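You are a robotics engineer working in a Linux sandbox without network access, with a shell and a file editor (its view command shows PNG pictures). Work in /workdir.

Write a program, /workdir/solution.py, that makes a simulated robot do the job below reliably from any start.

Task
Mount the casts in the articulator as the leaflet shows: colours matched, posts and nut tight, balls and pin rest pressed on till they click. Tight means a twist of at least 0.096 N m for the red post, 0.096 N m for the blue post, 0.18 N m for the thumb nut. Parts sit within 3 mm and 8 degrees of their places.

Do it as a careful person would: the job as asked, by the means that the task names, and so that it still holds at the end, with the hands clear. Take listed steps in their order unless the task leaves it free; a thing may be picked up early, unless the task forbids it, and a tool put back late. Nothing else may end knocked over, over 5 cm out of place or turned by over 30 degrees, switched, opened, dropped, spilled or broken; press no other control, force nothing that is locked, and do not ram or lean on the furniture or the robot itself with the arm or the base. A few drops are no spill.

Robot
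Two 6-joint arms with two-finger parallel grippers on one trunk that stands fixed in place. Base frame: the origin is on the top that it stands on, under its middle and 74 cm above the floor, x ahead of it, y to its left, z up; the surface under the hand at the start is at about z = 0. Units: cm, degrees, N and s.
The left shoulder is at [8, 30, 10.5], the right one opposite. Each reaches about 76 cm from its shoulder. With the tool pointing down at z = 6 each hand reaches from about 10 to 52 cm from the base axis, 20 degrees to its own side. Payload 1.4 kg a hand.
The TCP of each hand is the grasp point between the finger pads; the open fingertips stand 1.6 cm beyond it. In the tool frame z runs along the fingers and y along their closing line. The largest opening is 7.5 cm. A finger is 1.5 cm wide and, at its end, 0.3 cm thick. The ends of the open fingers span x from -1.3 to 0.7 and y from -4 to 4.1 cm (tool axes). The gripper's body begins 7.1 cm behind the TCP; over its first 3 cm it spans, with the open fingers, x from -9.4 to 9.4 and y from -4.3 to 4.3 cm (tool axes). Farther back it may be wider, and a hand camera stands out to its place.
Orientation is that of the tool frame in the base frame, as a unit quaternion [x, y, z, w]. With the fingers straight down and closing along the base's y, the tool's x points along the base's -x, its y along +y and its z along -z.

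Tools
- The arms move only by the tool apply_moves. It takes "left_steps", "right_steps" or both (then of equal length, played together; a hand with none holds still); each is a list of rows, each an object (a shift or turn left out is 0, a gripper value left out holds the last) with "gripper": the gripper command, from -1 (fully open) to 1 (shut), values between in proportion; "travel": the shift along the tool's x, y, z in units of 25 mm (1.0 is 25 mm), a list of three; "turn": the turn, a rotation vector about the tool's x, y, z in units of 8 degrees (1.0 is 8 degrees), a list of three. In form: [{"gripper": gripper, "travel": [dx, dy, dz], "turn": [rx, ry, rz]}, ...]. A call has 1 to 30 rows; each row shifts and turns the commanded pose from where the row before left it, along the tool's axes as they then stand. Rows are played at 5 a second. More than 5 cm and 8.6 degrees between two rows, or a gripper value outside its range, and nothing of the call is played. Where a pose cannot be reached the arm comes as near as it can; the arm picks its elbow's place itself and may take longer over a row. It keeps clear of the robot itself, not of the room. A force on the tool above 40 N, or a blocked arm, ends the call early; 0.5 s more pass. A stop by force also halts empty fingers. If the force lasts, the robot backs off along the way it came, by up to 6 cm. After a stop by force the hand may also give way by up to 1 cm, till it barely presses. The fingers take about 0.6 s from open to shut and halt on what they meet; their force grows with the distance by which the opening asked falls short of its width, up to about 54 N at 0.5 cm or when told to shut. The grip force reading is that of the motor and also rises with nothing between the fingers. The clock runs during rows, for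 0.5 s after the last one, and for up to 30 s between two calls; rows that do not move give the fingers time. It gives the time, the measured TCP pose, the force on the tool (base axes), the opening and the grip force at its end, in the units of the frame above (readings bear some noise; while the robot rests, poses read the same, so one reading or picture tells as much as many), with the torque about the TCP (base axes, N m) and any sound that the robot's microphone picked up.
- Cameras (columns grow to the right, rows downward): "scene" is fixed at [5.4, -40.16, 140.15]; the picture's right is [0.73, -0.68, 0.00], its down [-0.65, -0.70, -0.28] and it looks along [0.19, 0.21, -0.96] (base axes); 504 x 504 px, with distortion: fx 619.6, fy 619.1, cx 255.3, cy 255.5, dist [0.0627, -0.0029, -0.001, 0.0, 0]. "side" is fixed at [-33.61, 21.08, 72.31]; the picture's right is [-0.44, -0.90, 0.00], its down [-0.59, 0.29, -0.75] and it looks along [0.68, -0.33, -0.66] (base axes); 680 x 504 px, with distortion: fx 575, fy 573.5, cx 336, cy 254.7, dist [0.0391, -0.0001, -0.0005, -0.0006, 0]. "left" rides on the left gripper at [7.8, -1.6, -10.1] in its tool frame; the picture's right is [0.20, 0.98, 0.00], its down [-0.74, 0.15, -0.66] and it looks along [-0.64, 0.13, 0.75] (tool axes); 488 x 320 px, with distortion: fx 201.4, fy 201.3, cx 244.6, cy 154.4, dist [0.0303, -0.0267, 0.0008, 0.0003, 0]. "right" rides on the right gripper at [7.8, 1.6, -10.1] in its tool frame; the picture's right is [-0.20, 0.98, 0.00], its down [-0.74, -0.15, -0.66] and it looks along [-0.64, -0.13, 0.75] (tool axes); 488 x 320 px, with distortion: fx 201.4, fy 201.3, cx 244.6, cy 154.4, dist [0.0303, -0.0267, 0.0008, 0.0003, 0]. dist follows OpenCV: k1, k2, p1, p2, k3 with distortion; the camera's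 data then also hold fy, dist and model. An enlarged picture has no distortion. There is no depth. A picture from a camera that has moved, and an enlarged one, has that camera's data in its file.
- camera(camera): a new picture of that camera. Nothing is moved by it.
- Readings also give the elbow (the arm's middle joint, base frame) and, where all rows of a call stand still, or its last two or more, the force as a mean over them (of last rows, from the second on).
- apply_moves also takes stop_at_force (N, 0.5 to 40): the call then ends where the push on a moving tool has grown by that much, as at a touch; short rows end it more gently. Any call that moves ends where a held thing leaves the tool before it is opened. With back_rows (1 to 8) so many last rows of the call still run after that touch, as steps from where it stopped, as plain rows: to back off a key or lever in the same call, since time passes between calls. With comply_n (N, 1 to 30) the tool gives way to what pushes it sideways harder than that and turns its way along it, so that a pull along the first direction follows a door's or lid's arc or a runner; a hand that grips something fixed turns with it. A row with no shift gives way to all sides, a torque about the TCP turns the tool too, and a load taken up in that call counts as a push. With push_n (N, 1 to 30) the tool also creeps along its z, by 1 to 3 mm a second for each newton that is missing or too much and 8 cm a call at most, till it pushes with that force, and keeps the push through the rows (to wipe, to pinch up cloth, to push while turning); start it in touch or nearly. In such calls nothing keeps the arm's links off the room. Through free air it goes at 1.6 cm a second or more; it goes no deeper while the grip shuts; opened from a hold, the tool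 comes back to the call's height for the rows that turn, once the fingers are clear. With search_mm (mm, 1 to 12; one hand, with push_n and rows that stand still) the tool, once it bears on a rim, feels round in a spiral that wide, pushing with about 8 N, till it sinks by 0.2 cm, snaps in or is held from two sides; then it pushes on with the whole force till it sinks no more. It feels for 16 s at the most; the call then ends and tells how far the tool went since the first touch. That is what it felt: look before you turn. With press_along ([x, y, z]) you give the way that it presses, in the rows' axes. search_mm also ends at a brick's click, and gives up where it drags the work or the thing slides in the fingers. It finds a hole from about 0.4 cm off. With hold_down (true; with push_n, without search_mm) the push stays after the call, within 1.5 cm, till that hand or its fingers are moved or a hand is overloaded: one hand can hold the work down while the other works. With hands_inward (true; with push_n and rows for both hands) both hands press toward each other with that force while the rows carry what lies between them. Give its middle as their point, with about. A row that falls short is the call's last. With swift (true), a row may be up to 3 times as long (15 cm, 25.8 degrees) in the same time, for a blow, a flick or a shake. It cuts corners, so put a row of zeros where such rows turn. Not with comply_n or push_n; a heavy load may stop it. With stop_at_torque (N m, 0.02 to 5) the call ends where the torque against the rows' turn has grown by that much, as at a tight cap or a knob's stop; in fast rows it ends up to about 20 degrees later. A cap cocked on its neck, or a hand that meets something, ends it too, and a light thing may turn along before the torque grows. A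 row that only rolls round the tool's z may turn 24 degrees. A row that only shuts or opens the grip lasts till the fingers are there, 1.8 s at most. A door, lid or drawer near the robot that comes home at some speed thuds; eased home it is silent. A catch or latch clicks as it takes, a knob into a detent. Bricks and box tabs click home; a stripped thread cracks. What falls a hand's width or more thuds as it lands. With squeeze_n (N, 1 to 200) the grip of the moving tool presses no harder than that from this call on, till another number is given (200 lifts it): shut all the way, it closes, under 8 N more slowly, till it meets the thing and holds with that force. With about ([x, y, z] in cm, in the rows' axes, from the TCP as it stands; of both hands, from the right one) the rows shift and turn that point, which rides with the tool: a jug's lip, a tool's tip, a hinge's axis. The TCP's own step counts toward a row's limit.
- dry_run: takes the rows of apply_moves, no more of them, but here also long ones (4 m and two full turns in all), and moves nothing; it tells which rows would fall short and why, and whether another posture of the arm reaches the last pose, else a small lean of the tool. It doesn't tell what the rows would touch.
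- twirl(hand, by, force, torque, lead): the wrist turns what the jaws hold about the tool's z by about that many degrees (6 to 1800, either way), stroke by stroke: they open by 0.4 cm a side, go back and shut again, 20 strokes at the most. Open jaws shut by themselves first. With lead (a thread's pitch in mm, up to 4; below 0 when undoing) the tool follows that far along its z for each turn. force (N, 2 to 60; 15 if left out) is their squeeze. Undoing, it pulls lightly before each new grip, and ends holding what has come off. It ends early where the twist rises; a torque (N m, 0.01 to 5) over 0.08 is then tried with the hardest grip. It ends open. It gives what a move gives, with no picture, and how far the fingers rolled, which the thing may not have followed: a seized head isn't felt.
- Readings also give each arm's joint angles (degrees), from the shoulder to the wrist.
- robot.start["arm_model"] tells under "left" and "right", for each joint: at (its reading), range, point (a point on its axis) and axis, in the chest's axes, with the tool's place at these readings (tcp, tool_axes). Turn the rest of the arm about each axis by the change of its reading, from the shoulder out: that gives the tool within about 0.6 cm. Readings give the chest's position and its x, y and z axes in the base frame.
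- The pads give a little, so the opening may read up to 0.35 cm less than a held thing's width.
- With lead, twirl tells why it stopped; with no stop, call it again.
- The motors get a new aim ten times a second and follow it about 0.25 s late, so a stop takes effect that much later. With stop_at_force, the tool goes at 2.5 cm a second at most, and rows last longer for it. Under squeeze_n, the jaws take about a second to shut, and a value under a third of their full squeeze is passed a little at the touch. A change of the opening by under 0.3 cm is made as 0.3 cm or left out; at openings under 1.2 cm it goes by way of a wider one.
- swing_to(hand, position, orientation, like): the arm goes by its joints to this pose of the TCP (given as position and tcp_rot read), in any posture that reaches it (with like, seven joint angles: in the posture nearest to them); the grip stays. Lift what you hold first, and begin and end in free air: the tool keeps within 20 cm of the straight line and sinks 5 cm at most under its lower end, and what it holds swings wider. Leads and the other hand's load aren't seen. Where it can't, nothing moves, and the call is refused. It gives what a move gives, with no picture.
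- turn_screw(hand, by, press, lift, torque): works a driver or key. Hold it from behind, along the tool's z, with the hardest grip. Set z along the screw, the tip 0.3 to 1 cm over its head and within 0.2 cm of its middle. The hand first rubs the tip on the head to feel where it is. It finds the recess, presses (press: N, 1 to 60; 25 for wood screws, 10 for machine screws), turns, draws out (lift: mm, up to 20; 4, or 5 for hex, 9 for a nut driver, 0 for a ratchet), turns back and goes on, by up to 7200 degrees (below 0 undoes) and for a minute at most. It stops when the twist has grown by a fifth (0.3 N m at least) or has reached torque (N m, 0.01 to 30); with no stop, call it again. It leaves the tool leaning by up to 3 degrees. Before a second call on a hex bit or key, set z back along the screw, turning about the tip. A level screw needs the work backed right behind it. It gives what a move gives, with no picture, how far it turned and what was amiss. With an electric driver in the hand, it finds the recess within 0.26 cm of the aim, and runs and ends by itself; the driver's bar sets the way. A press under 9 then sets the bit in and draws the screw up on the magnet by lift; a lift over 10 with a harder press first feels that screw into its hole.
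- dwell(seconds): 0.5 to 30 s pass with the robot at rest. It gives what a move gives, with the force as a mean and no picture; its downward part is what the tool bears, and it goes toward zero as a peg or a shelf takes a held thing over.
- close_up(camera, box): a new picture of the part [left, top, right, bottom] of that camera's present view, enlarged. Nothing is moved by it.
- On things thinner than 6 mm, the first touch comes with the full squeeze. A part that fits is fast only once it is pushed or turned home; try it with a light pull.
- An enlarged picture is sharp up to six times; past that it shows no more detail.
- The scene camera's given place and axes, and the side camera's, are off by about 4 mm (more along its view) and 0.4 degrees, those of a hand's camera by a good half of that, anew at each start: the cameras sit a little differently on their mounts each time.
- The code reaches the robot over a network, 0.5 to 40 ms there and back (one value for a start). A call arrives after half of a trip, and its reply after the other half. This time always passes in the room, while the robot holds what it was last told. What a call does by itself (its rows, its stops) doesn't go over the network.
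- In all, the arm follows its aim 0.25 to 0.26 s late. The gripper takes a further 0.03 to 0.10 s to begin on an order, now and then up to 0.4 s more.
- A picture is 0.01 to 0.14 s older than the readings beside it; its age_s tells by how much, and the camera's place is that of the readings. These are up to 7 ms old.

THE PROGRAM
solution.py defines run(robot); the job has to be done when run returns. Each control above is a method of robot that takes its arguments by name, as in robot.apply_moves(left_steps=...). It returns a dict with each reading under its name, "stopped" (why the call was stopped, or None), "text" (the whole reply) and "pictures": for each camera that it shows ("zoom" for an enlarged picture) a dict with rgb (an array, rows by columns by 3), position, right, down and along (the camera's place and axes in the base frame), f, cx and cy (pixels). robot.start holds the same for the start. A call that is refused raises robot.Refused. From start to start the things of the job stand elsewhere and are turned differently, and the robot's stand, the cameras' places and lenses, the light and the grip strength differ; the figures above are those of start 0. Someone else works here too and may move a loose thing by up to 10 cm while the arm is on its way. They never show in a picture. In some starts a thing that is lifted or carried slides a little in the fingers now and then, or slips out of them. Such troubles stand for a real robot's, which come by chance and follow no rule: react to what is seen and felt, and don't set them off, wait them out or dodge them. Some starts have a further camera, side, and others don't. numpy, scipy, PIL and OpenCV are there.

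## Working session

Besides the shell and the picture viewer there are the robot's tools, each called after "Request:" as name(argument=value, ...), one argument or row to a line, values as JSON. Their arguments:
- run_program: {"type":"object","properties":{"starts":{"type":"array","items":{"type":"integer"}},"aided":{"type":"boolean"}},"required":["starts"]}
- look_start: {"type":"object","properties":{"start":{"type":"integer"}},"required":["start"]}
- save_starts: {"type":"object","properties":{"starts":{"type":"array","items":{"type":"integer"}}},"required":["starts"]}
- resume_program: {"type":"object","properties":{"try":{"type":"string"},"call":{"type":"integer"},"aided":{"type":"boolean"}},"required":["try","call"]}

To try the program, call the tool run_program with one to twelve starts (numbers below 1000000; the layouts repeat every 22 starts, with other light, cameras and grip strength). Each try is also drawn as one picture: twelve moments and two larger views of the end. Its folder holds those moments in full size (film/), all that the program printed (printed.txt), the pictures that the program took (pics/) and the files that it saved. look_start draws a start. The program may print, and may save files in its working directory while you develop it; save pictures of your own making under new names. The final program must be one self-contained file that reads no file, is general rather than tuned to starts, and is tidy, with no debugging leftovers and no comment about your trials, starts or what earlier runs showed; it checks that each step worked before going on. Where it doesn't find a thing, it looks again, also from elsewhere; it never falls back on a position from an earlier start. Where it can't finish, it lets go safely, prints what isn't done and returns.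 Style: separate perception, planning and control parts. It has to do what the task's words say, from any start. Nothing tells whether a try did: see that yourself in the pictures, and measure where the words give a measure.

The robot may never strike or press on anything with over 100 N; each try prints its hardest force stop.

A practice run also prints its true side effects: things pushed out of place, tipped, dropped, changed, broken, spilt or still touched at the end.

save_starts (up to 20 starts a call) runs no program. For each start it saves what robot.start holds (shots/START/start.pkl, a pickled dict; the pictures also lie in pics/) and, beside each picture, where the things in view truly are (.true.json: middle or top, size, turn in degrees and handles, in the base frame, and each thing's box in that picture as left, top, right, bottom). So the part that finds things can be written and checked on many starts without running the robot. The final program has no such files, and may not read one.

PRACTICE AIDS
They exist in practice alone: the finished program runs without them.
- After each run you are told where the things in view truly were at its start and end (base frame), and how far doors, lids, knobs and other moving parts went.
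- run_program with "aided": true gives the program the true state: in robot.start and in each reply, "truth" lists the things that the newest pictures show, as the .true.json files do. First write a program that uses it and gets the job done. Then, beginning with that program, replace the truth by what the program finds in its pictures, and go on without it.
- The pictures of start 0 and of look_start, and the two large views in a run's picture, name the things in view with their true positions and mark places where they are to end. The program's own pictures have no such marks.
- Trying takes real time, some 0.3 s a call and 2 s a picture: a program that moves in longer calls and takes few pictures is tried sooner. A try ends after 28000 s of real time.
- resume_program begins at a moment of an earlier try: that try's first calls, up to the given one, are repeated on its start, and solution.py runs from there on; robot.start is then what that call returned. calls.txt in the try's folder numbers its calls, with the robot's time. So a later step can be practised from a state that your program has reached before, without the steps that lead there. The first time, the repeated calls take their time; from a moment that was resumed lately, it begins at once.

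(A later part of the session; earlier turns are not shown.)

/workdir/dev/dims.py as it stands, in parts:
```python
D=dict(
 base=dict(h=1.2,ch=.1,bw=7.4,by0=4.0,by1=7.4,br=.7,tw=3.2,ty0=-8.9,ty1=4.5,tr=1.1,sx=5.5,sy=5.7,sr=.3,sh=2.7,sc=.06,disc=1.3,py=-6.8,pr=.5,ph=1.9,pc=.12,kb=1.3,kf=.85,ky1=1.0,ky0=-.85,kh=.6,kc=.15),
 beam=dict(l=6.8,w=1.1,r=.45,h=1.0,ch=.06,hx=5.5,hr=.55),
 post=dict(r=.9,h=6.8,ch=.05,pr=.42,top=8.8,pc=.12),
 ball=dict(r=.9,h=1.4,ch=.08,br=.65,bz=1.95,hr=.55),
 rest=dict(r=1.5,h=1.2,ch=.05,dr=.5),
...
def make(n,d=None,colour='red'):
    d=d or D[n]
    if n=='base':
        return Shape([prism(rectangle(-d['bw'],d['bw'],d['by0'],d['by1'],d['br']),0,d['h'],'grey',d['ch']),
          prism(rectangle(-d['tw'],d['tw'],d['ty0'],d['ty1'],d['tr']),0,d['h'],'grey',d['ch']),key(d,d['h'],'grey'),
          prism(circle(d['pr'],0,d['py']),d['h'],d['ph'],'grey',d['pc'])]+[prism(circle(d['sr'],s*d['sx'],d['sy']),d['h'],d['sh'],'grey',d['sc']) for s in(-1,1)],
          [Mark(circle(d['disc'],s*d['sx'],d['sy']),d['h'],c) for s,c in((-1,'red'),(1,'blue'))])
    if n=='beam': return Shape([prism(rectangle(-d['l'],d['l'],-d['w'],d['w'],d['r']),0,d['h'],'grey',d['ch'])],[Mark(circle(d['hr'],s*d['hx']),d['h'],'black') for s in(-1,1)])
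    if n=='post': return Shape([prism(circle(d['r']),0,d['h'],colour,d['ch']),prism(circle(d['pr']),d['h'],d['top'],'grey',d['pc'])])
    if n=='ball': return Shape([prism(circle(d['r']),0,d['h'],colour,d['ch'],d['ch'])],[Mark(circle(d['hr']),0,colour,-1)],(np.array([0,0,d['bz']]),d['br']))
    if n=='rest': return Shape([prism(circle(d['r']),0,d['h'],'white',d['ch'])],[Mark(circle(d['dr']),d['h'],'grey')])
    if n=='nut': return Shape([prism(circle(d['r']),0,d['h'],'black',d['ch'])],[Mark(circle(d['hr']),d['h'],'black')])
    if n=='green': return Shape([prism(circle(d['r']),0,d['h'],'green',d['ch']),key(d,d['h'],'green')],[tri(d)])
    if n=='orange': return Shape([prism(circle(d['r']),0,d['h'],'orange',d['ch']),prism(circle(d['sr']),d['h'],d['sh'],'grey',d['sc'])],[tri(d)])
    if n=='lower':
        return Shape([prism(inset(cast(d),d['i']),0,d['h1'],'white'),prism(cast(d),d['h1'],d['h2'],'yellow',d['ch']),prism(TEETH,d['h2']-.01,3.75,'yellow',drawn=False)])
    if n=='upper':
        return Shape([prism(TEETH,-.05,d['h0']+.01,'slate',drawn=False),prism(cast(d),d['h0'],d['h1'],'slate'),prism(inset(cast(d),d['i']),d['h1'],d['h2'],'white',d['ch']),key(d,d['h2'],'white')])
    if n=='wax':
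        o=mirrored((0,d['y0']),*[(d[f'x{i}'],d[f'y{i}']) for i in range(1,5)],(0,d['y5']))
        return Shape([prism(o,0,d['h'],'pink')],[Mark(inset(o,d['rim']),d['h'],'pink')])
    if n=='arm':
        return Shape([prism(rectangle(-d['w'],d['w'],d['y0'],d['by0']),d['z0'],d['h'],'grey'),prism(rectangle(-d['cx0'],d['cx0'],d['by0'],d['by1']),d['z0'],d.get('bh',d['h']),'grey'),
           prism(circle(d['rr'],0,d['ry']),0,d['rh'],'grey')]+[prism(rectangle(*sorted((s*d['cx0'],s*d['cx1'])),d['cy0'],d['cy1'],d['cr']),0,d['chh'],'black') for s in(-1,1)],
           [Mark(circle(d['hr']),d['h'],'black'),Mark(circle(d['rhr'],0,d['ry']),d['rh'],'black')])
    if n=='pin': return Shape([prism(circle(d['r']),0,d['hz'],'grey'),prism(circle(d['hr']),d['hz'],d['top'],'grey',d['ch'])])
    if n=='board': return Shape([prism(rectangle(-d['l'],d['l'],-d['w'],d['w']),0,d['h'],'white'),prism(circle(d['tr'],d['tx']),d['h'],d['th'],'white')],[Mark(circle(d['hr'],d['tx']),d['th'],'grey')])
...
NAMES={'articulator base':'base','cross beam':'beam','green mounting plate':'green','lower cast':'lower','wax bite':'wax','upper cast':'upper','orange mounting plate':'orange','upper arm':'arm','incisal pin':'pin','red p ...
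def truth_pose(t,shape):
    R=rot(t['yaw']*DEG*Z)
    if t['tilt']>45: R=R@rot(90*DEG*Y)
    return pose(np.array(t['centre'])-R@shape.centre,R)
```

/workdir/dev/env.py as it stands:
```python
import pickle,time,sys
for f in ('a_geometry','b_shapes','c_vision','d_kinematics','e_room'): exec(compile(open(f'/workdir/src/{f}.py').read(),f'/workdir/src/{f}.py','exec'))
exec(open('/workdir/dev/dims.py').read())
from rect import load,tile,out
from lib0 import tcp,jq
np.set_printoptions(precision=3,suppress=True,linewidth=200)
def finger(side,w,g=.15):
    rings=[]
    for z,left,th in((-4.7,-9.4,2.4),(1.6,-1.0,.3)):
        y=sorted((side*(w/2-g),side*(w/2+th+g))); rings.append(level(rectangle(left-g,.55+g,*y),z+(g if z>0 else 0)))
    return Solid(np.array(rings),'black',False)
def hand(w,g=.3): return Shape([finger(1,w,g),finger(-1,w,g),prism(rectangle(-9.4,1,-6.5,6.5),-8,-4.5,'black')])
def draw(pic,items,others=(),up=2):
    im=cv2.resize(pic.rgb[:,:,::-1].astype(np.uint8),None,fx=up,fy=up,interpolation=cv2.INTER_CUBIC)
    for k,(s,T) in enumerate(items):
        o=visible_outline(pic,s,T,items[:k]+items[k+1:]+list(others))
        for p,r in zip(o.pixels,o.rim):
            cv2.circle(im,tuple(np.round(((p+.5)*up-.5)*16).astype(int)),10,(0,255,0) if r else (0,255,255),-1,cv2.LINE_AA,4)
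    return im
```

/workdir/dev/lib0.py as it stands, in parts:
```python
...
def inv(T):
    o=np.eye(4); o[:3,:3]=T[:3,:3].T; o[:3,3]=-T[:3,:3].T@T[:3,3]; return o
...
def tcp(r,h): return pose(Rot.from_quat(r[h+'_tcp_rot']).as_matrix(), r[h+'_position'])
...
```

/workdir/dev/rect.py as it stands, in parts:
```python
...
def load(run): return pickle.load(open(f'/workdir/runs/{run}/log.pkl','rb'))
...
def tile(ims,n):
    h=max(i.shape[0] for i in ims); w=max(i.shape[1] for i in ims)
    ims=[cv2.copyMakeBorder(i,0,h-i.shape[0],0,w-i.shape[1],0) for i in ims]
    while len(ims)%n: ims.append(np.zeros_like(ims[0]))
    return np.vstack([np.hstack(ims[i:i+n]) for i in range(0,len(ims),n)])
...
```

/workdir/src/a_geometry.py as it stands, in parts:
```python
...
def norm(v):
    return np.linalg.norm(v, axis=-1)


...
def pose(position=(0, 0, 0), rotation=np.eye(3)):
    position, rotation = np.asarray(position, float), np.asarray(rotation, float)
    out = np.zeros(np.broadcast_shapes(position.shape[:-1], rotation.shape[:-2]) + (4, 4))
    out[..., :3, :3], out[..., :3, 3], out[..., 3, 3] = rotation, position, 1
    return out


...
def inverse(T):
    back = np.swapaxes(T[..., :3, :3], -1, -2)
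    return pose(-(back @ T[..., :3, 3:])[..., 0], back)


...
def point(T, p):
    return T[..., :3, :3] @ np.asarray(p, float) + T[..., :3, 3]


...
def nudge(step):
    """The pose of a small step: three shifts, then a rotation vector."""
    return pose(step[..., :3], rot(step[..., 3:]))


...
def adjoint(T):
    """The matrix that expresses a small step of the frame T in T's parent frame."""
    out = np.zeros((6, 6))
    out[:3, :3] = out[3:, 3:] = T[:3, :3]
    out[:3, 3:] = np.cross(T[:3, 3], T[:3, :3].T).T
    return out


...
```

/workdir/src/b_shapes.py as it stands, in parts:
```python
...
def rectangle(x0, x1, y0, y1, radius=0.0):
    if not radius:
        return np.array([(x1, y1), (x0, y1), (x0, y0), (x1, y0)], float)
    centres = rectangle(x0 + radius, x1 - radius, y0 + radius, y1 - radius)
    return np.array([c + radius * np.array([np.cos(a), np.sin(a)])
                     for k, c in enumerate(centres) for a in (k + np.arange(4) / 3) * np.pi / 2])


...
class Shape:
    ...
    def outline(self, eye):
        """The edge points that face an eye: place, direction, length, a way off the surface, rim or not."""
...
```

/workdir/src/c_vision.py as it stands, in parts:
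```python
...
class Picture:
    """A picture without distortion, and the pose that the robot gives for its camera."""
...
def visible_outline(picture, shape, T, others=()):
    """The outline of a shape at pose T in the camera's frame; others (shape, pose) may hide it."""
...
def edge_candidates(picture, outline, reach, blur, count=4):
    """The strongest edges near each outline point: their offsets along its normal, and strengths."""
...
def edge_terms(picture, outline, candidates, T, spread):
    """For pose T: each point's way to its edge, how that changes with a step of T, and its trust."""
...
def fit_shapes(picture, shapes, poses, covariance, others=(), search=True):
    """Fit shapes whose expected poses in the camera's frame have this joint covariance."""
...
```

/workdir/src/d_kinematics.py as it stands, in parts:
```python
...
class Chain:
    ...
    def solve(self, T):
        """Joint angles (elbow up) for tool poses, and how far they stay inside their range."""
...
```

View /workdir/pics/m1.png

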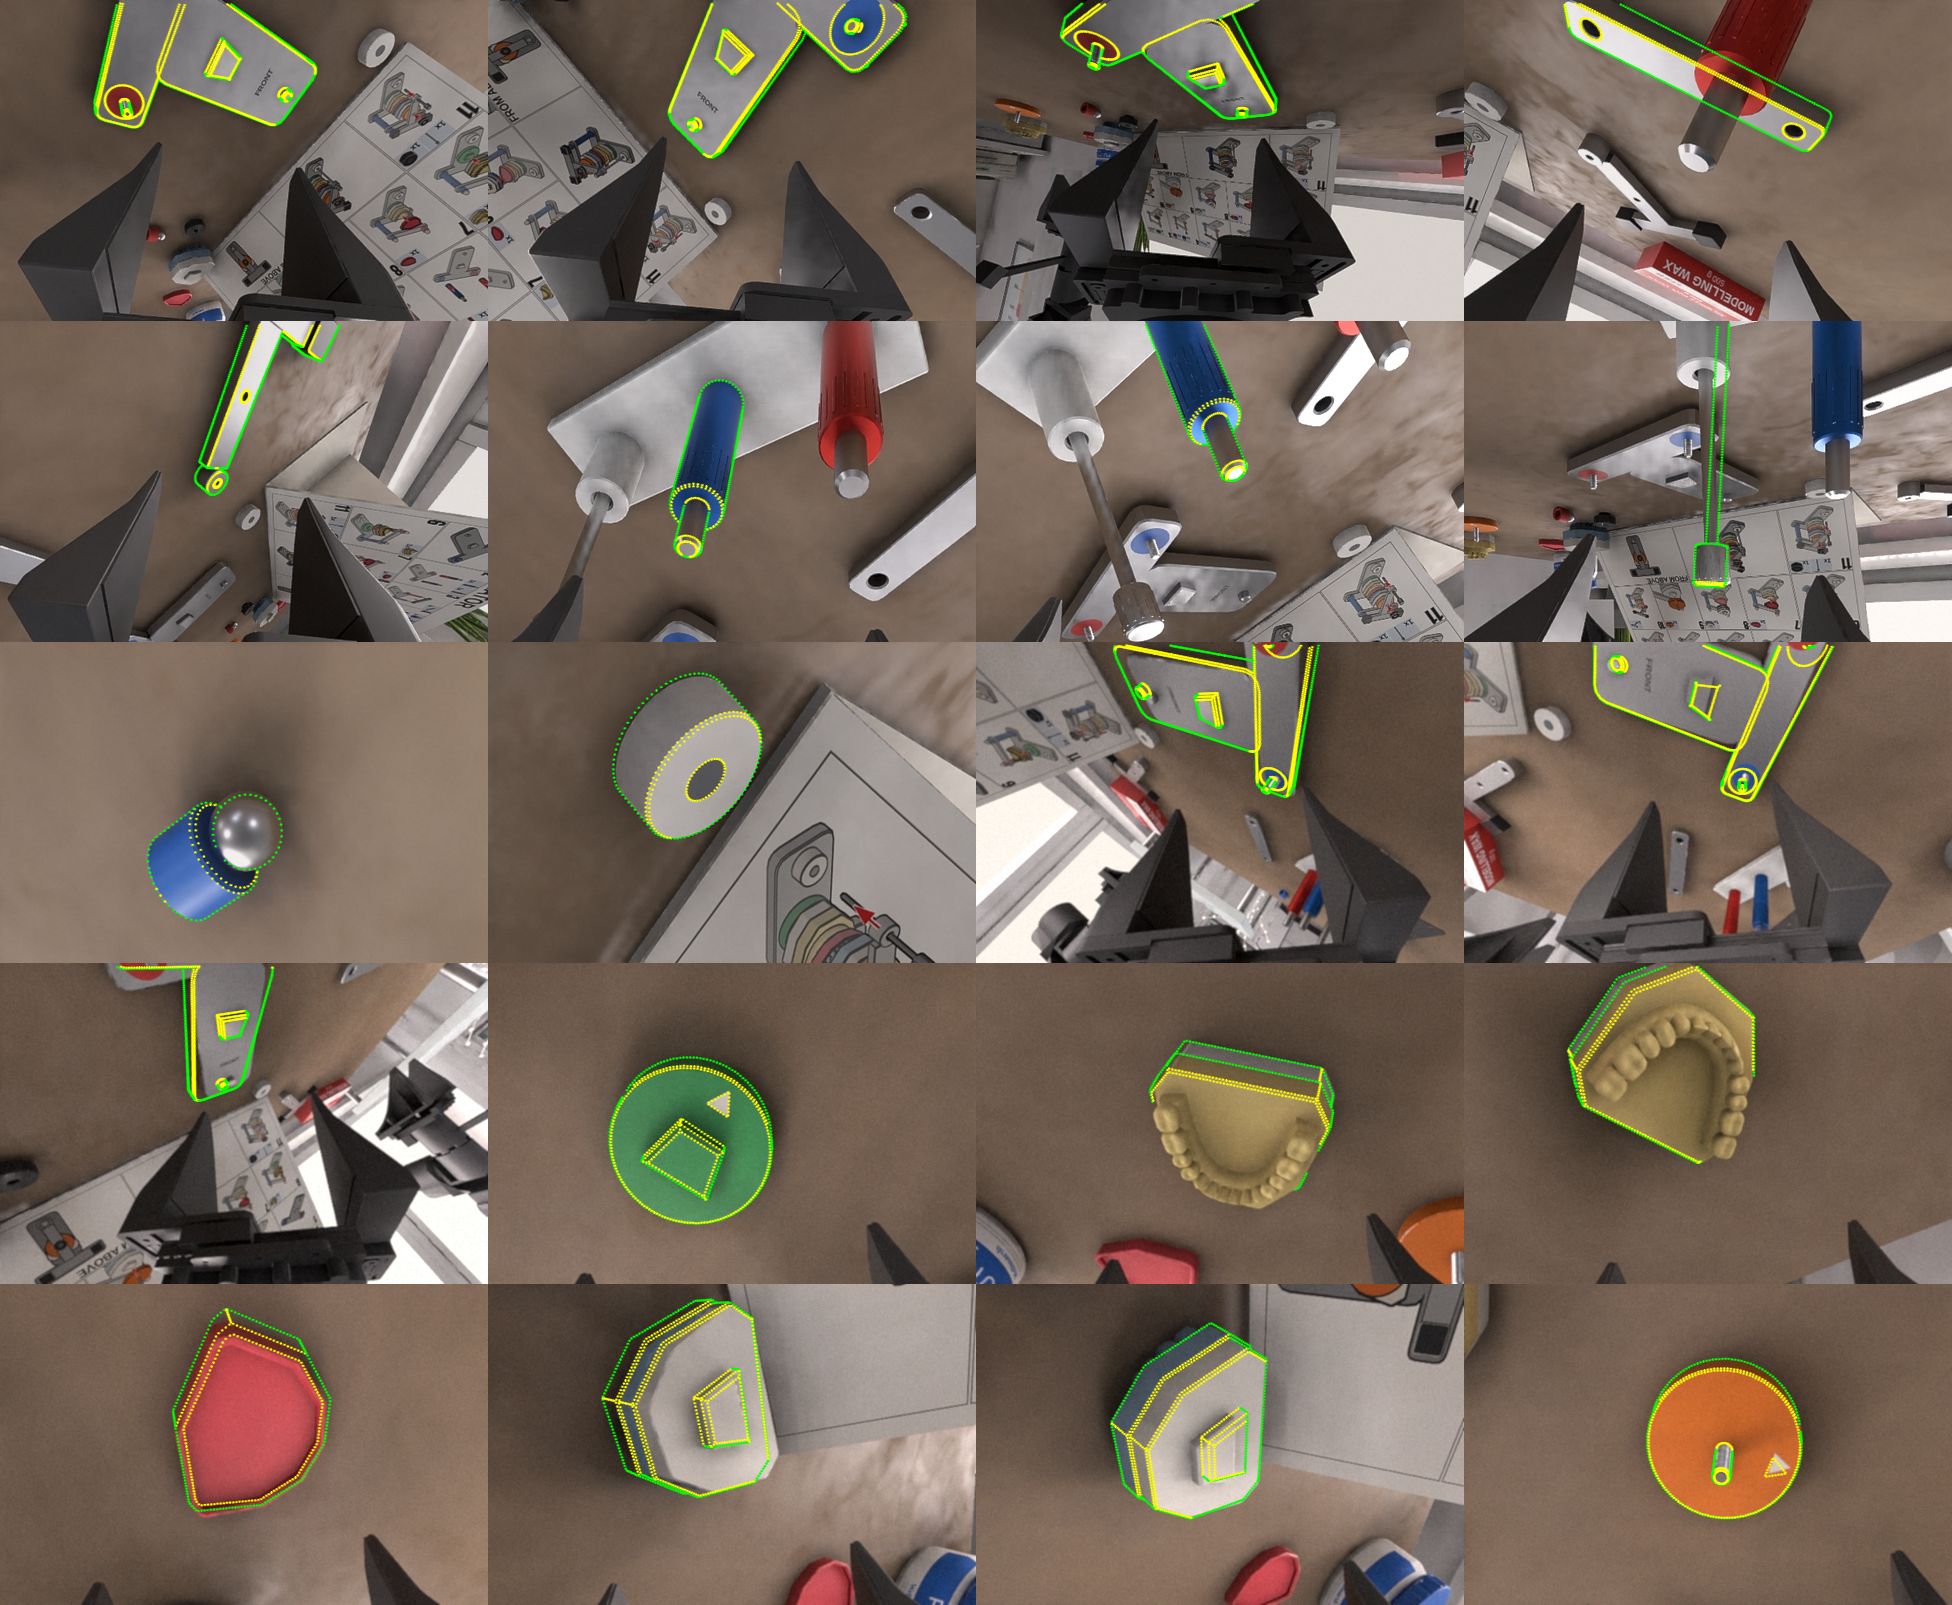

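```bash
cd /workdir/dev && cat > mkobs.py <<'EOF'
exec(open('env.py').read())
SH={n:make(n) for n in D}
rng=np.random.default_rng(0)
obs=[]
def multi(pic,shape,T,cov,others,n):
    best=None; L=np.linalg.cholesky(cov+1e-12*np.eye(6))
    for i in range(n):
        f=fit_shapes(pic,[shape],[T@nudge(L@rng.normal(size=6)*.8*(i>0))],cov,others)[0]
        if best is None or f.match>best.match: best=f
    return best
for run in ('008_start1','008_start23','006_start4','006_start9','006_start15'):
  last=None
  for i,e in enumerate(load(run)):
    if e['tag']=='basedetail':
        pic=Picture(e['pic']); H=[(hand(7.5),inverse(pic.read_pose)@tcp(e['read'],e['cam']))]
        f=fit_shapes(pic,[SH['base']],[last],np.diag([.05]*3+[.3*DEG]*3)**2,H)[0]
        obs.append(dict(n='base',pic=e['pic'],T=f.pose,H=H[0][1],cam=e['cam'],run=run,m=f.match,i=i,other=[],detail=1)); continue
    if e['tag'] not in NAMES: continue
    TT={t['name']:t for t in e['truth']}
    tags=[e['tag']]+(['parts board'] if e['tag']=='blue post' else [])
    if 'blue post' in TT and 'red post' in TT:
        a,b=np.array(TT['red post']['centre']),np.array(TT['blue post']['centre'])
        TT['parts board']=dict(centre=[b[0],b[1],2.1],yaw=TT['blue post']['yaw'],tilt=0)
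    for tag in tags:
      if tag not in TT: continue
      n=NAMES[tag]
      pic=Picture(e['pic']); W=truth_pose(TT[tag],SH[n]); C=inverse(pic.read_pose); T=C@W
      wrist=e['cam'] in('left','right')
      A=adjoint(inverse(T)); cov=A@np.diag([.6]*3+[3*DEG]*3 if wrist else [.5]*3+[.4*DEG]*3)**2@A.T
      H=[(hand(7.5),C@tcp(e['read'],e['cam']))] if wrist else []
      f=multi(pic,SH[n],T,cov,H,10 if wrist else 2); 
      if n=='base': last=f.pose
      obs.append(dict(n=n,pic=e['pic'],T=f.pose,H=H[0][1] if H else None,cam=e['cam'],run=run,m=f.match,i=i,W=W,read=e['read']))
pickle.dump(obs,open('obs.pkl','wb'))
for n in D: print(n,np.round([o['m'] for o in obs if o['n']==n],2))
EOF
time python3 mkobs.py
cat > fitdims.py <<'EOF'
exec(open('env.py').read())
import json,os
from scipy.spatial import cKDTree
obs=pickle.load(open('obs.pkl','rb'))
if os.path.exists('dims.json'):
    for n,d in json.load(open('dims.json')).items(): D[n].update({k:v for k,v in d.items() if k in D[n]})
FIX=dict(base='sx sy',beam='hx',post='top',ball='r',rest='r',nut='r',green='r',orange='r',lower='y3 x2',upper='y3 x2 h2',wax='y5 x3',arm='cx1 ry',pin='top',board='l')
HS=hand(7.5)
def run(n,thr,sets={},fix=''):
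    d=D[n]; d.update(sets); keys=[k for k in d if k not in (FIX[n]+' '+fix).split()]; d0=np.array([d[k] for k in keys])
    O=[o for o in obs if o['n']==n and o['m']>thr]; pics=[Picture(o['pic']) for o in O]
    for sp in (.08,.06,.05,.04,.03,.03,.02,.02,.015,.015,.015,.015):
        S=make(n,d); SS=[make(n,{**d,k:d[k]+1e-5}) for k in keys]
        A=np.eye(len(keys))/.15**2; b=A@(d0-np.array([d[k] for k in keys])); back=[]
        for o,pic in zip(O,pics):
            T=o['T']; ol=visible_outline(pic,S,T,[(HS,o['H'])] if o['H'] is not None else [])
            if len(ol.points)<10: back.append(None); continue
            scale=pic.focal/point(T,S.centre)[2]; s=max(.7,sp*scale)
            miss,slope,trust=edge_terms(pic,ol,edge_candidates(pic,ol,3*s,1.0),T,s)
            eye=inverse(T)[:3,3]; P0=S.outline(eye)[0]; idx=cKDTree(P0).query(ol.points)[1]
            Jd=[]
            for S2 in SS:
                P1=S2.outline(eye)[0]; dp=(P1[idx] if len(P1)==len(P0) else P1[cKDTree(P1).query(ol.points)[1]])-P0[idx]
                dp[norm(dp)>1e-3]=0
                Jd.append((slope[:,:3]*dp).sum(1)/1e-5)
            Jd=np.array(Jd).T; w=trust*ol.weights/(10*s*s)
            Hp=(slope.T*w)@slope+np.diag([1]*3+[2000]*3); Hx=(slope.T*w)@Jd; gp=(slope.T*w)@miss
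            K=np.linalg.solve(Hp,np.c_[Hx,gp]); A+=(Jd.T*w)@Jd-Hx.T@K[:,:-1]; b+=(Jd.T*w)@miss-Hx.T@K[:,-1]; back.append(K)
            o['m2']=trust@ol.weights/ol.weights.sum()/.8
        x=np.linalg.solve(A,b)*1.3
        for k,v in zip(keys,x): d[k]=d[k]+v if not(k in('ch','sc','pc','kc','cr','br') and n!='ball' or k=='ch') else max(.01,d[k]+v)
        for o,K in zip(O,back):
            if K is not None: o['T']=o['T']@nudge(K[:,-1]*1.3-K[:,:-1]@x)
    sd=np.sqrt(np.linalg.inv(A).diagonal())
    print(n,len(O),'m',round(np.mean([o['m2'] for o in O]),2),' '.join(f'{k}={d[k]:.3f}'+('?' if s>.01 else '') for k,s in zip(keys,sd)))
    for o in O: o['m']=o['m2']
def save():
    json.dump(D,open('dims.json','w')); pickle.dump(obs,open('obs.pkl','wb'))
def show(n,idx,up=2,cols=2):
    O=[o for o in obs if o['n']==n]; S=make(n)
    return [draw(Picture(O[i]['pic']),[(S,O[i]['T'])],[(HS,O[i]['H'])] if O[i]['H'] is not None else [],up) for i in idx]
if __name__=='__main__' and len(sys.argv)>1:
    for n in D: run(n,.5)
    save()
EOF
time python3 fitdims.py all
```

```text
base [0.66 0.57 0.67 0.78 0.72 0.83 0.63 0.74 0.69 0.62 0.75 0.82 0.68 0.76 0.62 0.67 0.4  0.55 0.44 0.3  0.62 0.66 0.76 0.68 0.62 0.53 0.67 0.73 0.38 0.42 0.42 0.25 0.64 0.55 0.66 0.79 0.68 0.75 0.62
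 0.77 0.65 0.59 0.72 0.8  0.65 0.73 0.59 0.67 0.5  0.59 0.37 0.23 0.61 0.65 0.79 0.71 0.68 0.69 0.7  0.75 0.63 0.68 0.65 0.75 0.52 0.62 0.5  0.69 0.6  0.66]
beam [0.87 0.56 0.74 0.81 0.63 0.8  0.78 0.77 0.67 0.76 0.59 0.68]
post [0.82 0.84 0.87 0.76 0.79 0.78 0.78 0.82 0.78 0.75 0.75 0.78 0.89 0.9  0.78 0.8  0.87 0.86 0.74 0.71 0.85 0.78]
ball [0.73 0.75 0.71 0.78 0.74 0.69 0.69 0.69 0.78 0.78 0.63 0.63 0.72 0.73 0.68 0.56 0.7  0.65 0.65 0.56 0.63 0.62]
rest [0.88 0.85 0.87 0.93 0.87 0.87 0.88 0.93 0.81 0.49 0.81 0.85]
nut [0.75 0.71 0.77 0.81 0.75 0.78 0.69 0.7  0.6  0.7  0.71 0.74]
green [0.71 0.48 0.72 0.73 0.76 0.71 0.72 0.73 0.67 0.7  0.65 0.78 0.62 0.66]
orange [0.79 0.81 0.82 0.86 0.81 0.81 0.84 0.85 0.78 0.75 0.74 0.78 0.78 0.8 ]
lower [0.58 0.74 0.64 0.67 0.68 0.59 0.63 0.65 0.69 0.68 0.66 0.64 0.68 0.29 0.68 0.6 ]
upper [0.37 0.36 0.45 0.51 0.49 0.56 0.56 0.48 0.52 0.54 0.51 0.44 0.56 0.54 0.49 0.51]
wax [0.66 0.65 0.71 0.71 0.74 0.6  0.73 0.73 0.67 0.46 0.68 0.63 0.58 0.53]
arm [0.75 0.67 0.7  0.74 0.65 0.71 0.71 0.69 0.59 0.48 0.58 0.48 0.61 0.54]
pin [0.46 0.52 0.6  0.34 0.45 0.6  0.48 0.57 0.5  0.45 0.41 0.48]
board [0.73 0.73 0.64 0.73 0.69 0.73 0.69 0.65 0.7  0.71 0.7  0.73 0.79 0.63 0.77 0.82]
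base 60 m 0.77 h=0.974 ch=0.010 bw=7.310 by0=4.007 by1=7.373 br=0.790 tw=3.158 ty0=-8.900? ty1=4.201 tr=1.203 sr=0.274 sh=2.247 sc=0.026 disc=1.307 py=-6.960? pr=0.502 ph=1.702 pc=0.119 kb=1.344 kf=0.846 ky1=0.824 ky0=-0.968 kh=0.697 kc=0.115
beam 12 m 0.85 l=6.783 w=1.093 r=0.512? h=0.936 ch=0.010 hr=0.488
post 22 m 0.79 r=0.900 h=6.738 ch=0.010 pr=0.443 pc=0.121
ball 22 m 0.74 h=1.298 ch=0.010 br=0.702 bz=1.878 hr=0.596
rest 11 m 0.88 h=1.091 ch=0.010 dr=0.487
nut 12 m 0.74 h=1.557 ch=0.010 hr=0.422
green 13 m 0.81 h=1.052 ch=0.010 kb=1.372 kf=0.863 ky1=0.893 ky0=-0.931 kh=0.622 kc=0.124 tw=0.420 ty1=-1.814 ty0=-2.550?
orange 14 m 0.88 h=0.912 ch=0.010 sr=0.292 sh=2.945? sc=0.095 tw=0.415 ty1=-1.799 ty0=-2.541?
lower 15 m 0.86 x0=1.275 y0=-3.204 x1=2.656 y1=-1.589 y2=1.368 x3=2.664 h1=1.193 h2=2.257 ch=0.010 i=0.081
upper 9 m 0.71 x0=1.275 y0=-3.236 x1=2.669 y1=-1.598 y2=1.389 x3=2.666 h0=1.300 h1=2.596 ch=0.010 i=0.040 kb=1.516? kf=0.977 ky1=1.149 ky0=-0.824? kh=0.617 kc=0.120
wax 13 m 0.75 y0=-2.743 x1=1.449 y1=-2.368? x2=2.697 y2=-1.141? y3=1.049? x4=3.033? y4=1.545 h=0.964 rim=0.242
arm 12 m 0.87 w=1.190 y0=-5.770? y1=4.500? h=1.153? z0=0.331? by0=4.602? by1=6.955? bx=4.200? cx0=4.226 cy0=4.510? cy1=7.063? chh=1.566? cr=0.259? rr=1.076 rh=1.553? hr=0.349 rhr=0.338
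pin 4 m 0.66 r=0.303 hr=0.726 hz=9.999? ch=0.010
board 16 m 0.74 w=2.380 h=0.845 tx=5.193 tr=1.094 th=4.253? hr=0.460
real	2m11.890s
user	1m50.798s
sys	0m4.866s

real	0m49.594s
user	0m47.474s
sys	0m0.705s
```

```bash
cd /workdir/dev && cat > t4.py <<'EOF'
exec(open('fitdims.py').read().split("if __name__")[0])
for o in obs:
    if o['n']=='base' and not o.get('detail') and o['cam'] in('left','right'): o['m']*=.1
run('base',.55,dict(ch=.1,h=1.0,bw=7.4,tw=3.2,by1=7.4,sc=.08,ty0=-9.0),'ch sc')
O=[o for o in obs if o['n']=='base']
idx=[i for i,o in enumerate(O) if o.get('detail')]
print(idx,[round(O[i]['m'],2) for i in idx])
out(tile(show('base',[idx[k] for k in (0,3,4,6,10,13)]),2))
EOF
python3 t4.py
```

```text
base 34 m 0.8 h=1.091 bw=7.374 by0=4.007 by1=7.385 br=0.774 tw=3.187 ty0=-8.893? ty1=4.295 tr=1.243 sr=0.289 sh=2.255 disc=1.302 py=-6.894? pr=0.496 ph=1.795 pc=0.120 kb=1.353 kf=0.855 ky1=0.808 ky0=-0.994 kh=0.603 kc=0.121
[1, 3, 5, 7, 9, 11, 13, 15, 17, 19, 21, 23, 25, 27, 29, 31, 33, 35, 37, 39, 41, 43, 45, 47, 49, 51, 53, 55, 57, 59, 61, 63] [np.float64(0.72), np.float64(0.93), np.float64(0.9), np.float64(0.87), np.float64(0.76), np.float64(0.96), np.float64(0.85), np.float64(0.88), np.float64(0.78), 0.3, np.float64(0.72), np.float64(0.82), np.float64(0.79), np.float64(0.76), 0.42, 0.25, np.float64(0.67), np.float64(0.9), np.float64(0.82), np.float64(0.87), np.float64(0.73), np.float64(0.88), np.float64(0.82), np.float64(0.85), np.float64(0.77), 0.23, np.float64(0.8), np.float64(0.85), np.float64(0.85), np.float64(0.81), np.float64(0.75), np.float64(0.88)]
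```

View /workdir/pics/m1.png

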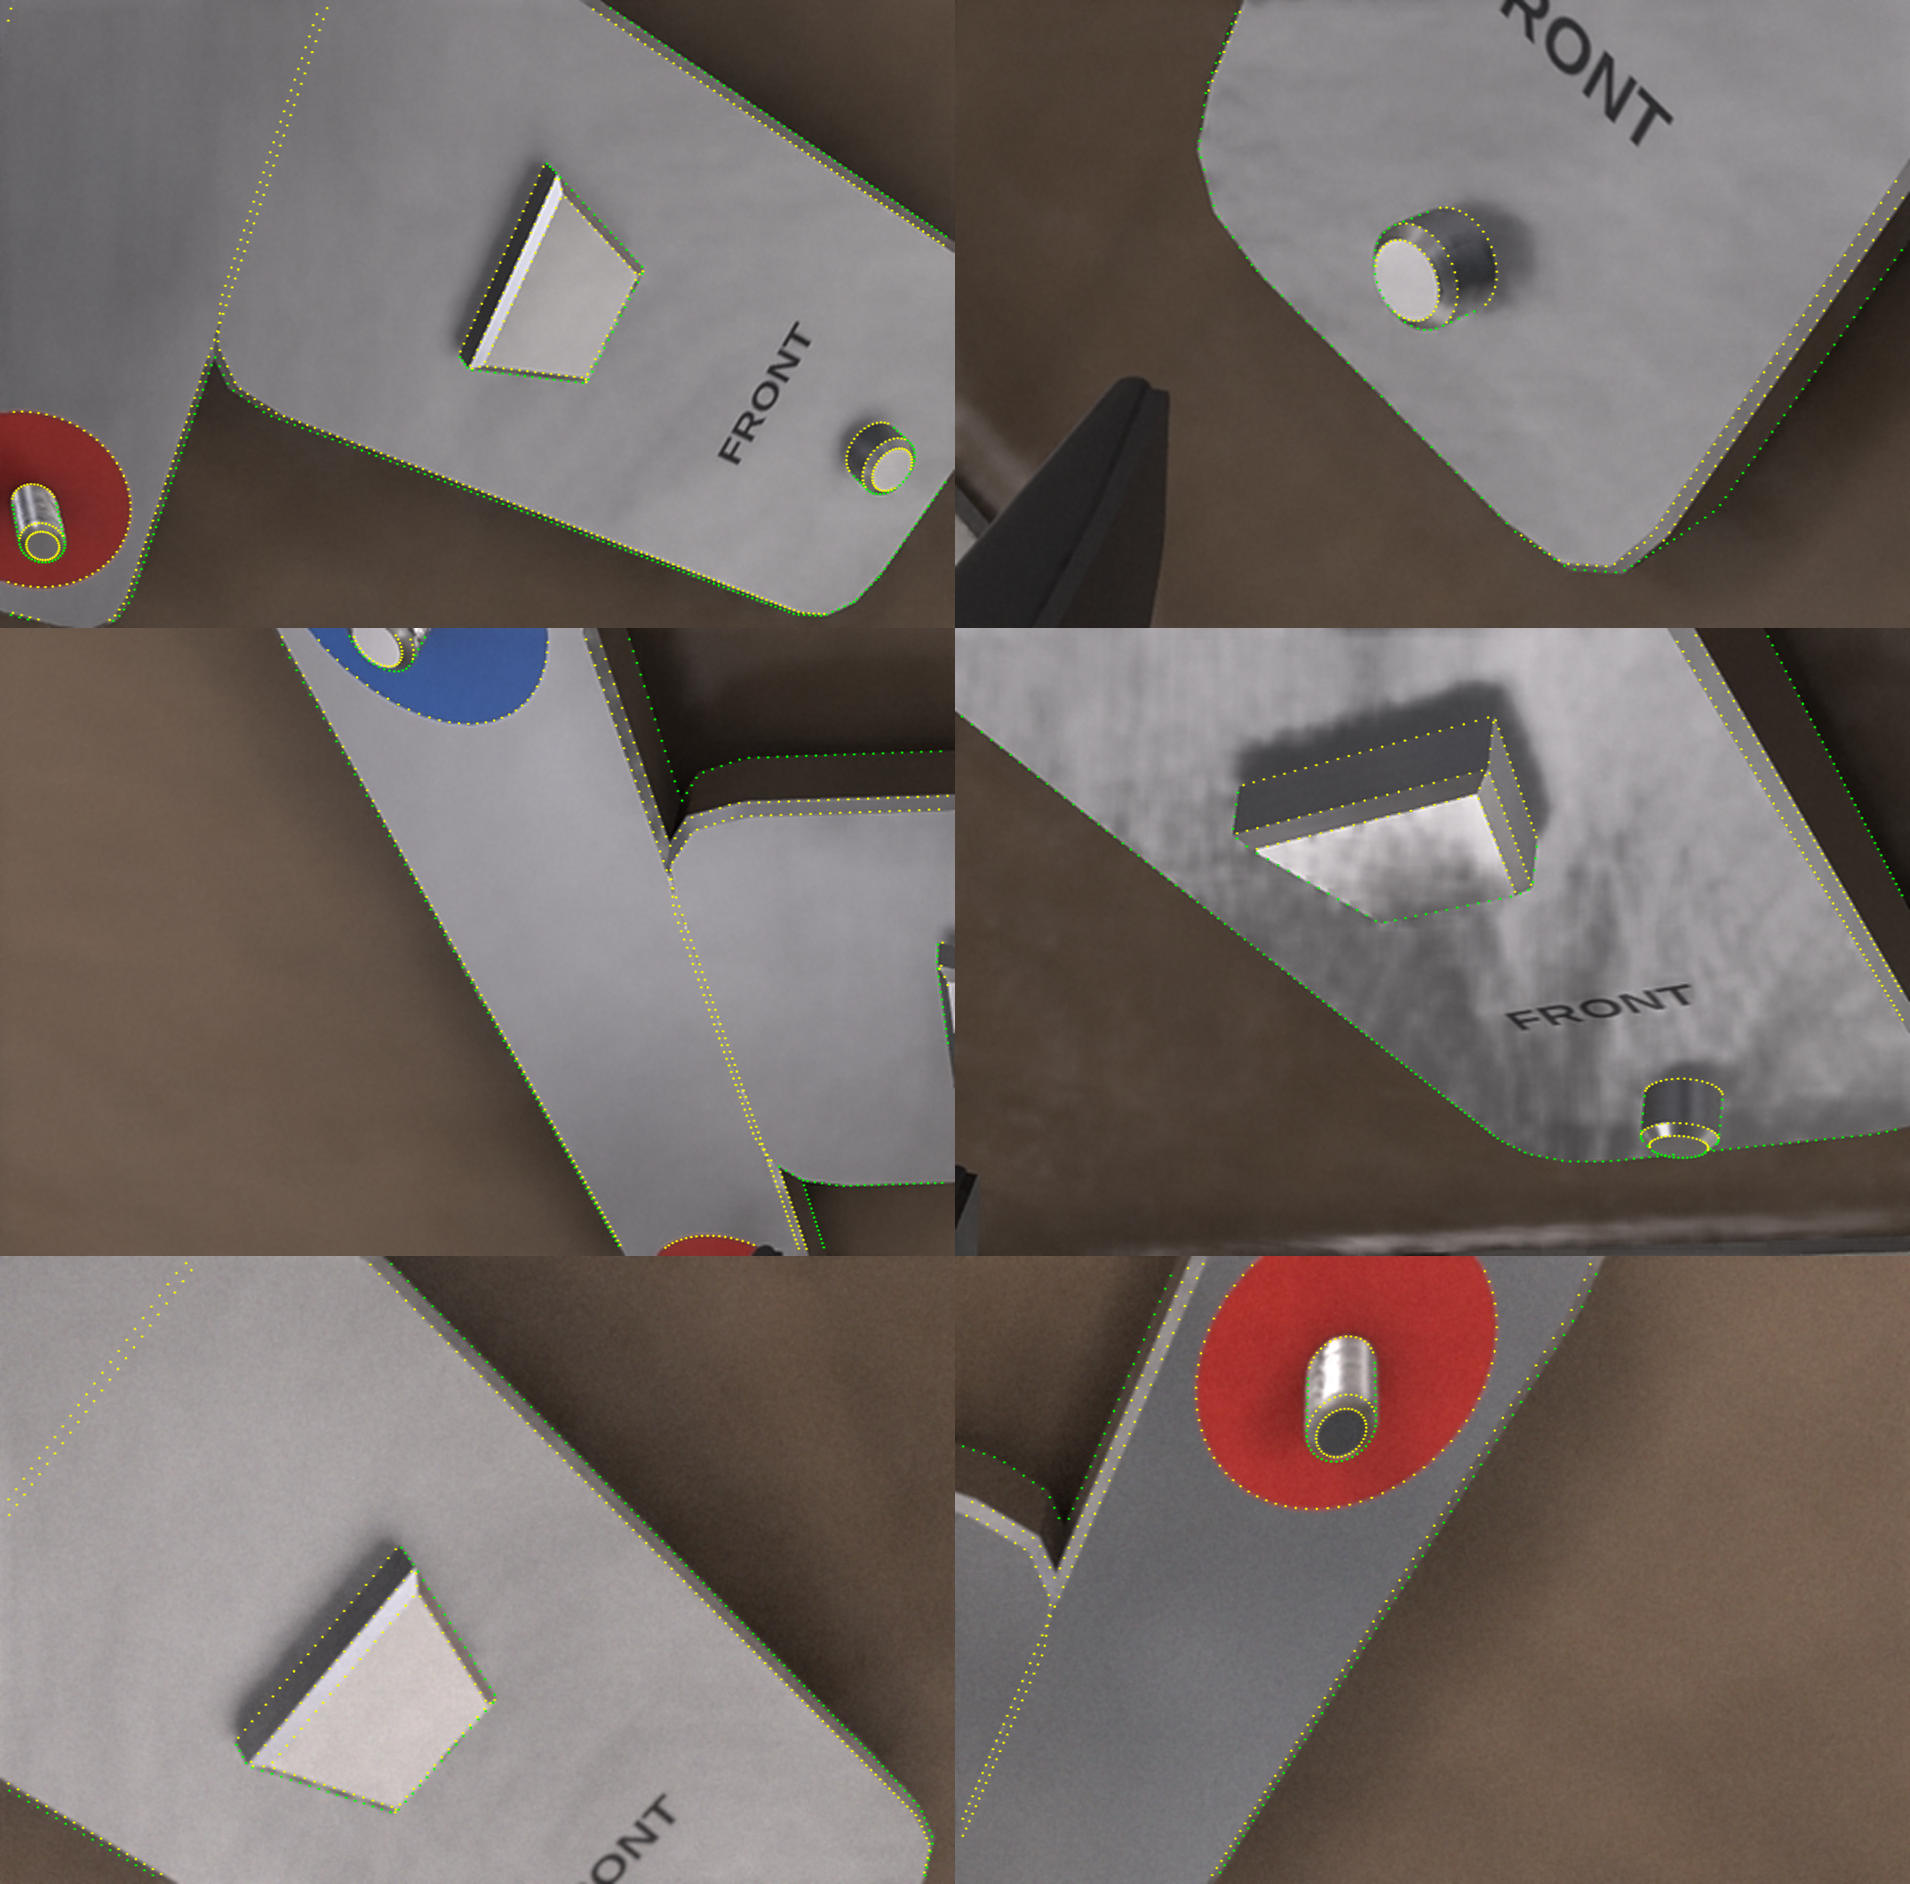

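```bash
cd /workdir/dev && python3 - <<'EOF'
s=open('dims.py').read()
s=s.replace("rectangle(-d['bw'],d['bw'],d['by0'],d['by1'],d['br']),0,d['h'],'grey',d['ch'])","rectangle(-d['bw'],d['bw'],d['by0'],d['by1'],d['br']),.3,d['h'],'grey',d['ch'],.1)")
s=s.replace("rectangle(-d['tw'],d['tw'],d['ty0'],d['ty1'],d['tr']),0,d['h'],'grey',d['ch'])","rectangle(-d['tw'],d['tw'],d['ty0'],d['ty1'],d['tr']),.3,d['h'],'grey',d['ch'],.1)")
open('dims.py','w').write(s)
EOF
cat > t4.py <<'EOF'
exec(open('fitdims.py').read().split("if __name__")[0])
D['base'].update(h=1.5,ch=.1,bw=7.4,by0=4.1,by1=7.5,br=.8,tw=3.2,ty0=-8.8,ty1=4.4,tr=1.2,sy=5.8,sr=.3,sh=2.7,sc=.08,disc=1.3,py=-6.8,pr=.5,ph=2.2,pc=.12,kb=1.35,kf=.85,ky1=.9,ky0=-.9,kh=.6,kc=.12)
for o in obs:
    if o['n']=='base': o['T']=o['T']@pose((0,-.1,-.4))
save()
ims=[]
def best(n,k,cams=('left','right','side')):
    O=[o for o in obs if o['n']==n]
    sc=[o['pic']['f']/o['T'][2,3]*(o['cam'] in cams)*(o['m']>.55) for o in O]
    return list(np.argsort(sc)[::-1][:k])
for n,k in (('arm',3),('upper',2),('wax',2),('ball',1),('pin',1)):
    ims+=[cv2.resize(i,None,fx=640/i.shape[1],fy=640/i.shape[1],interpolation=cv2.INTER_AREA)[:480] for i in show(n,best(n,k))]
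out(tile(ims,3))
EOF
python3 t4.py
```

```text
(no output)
```

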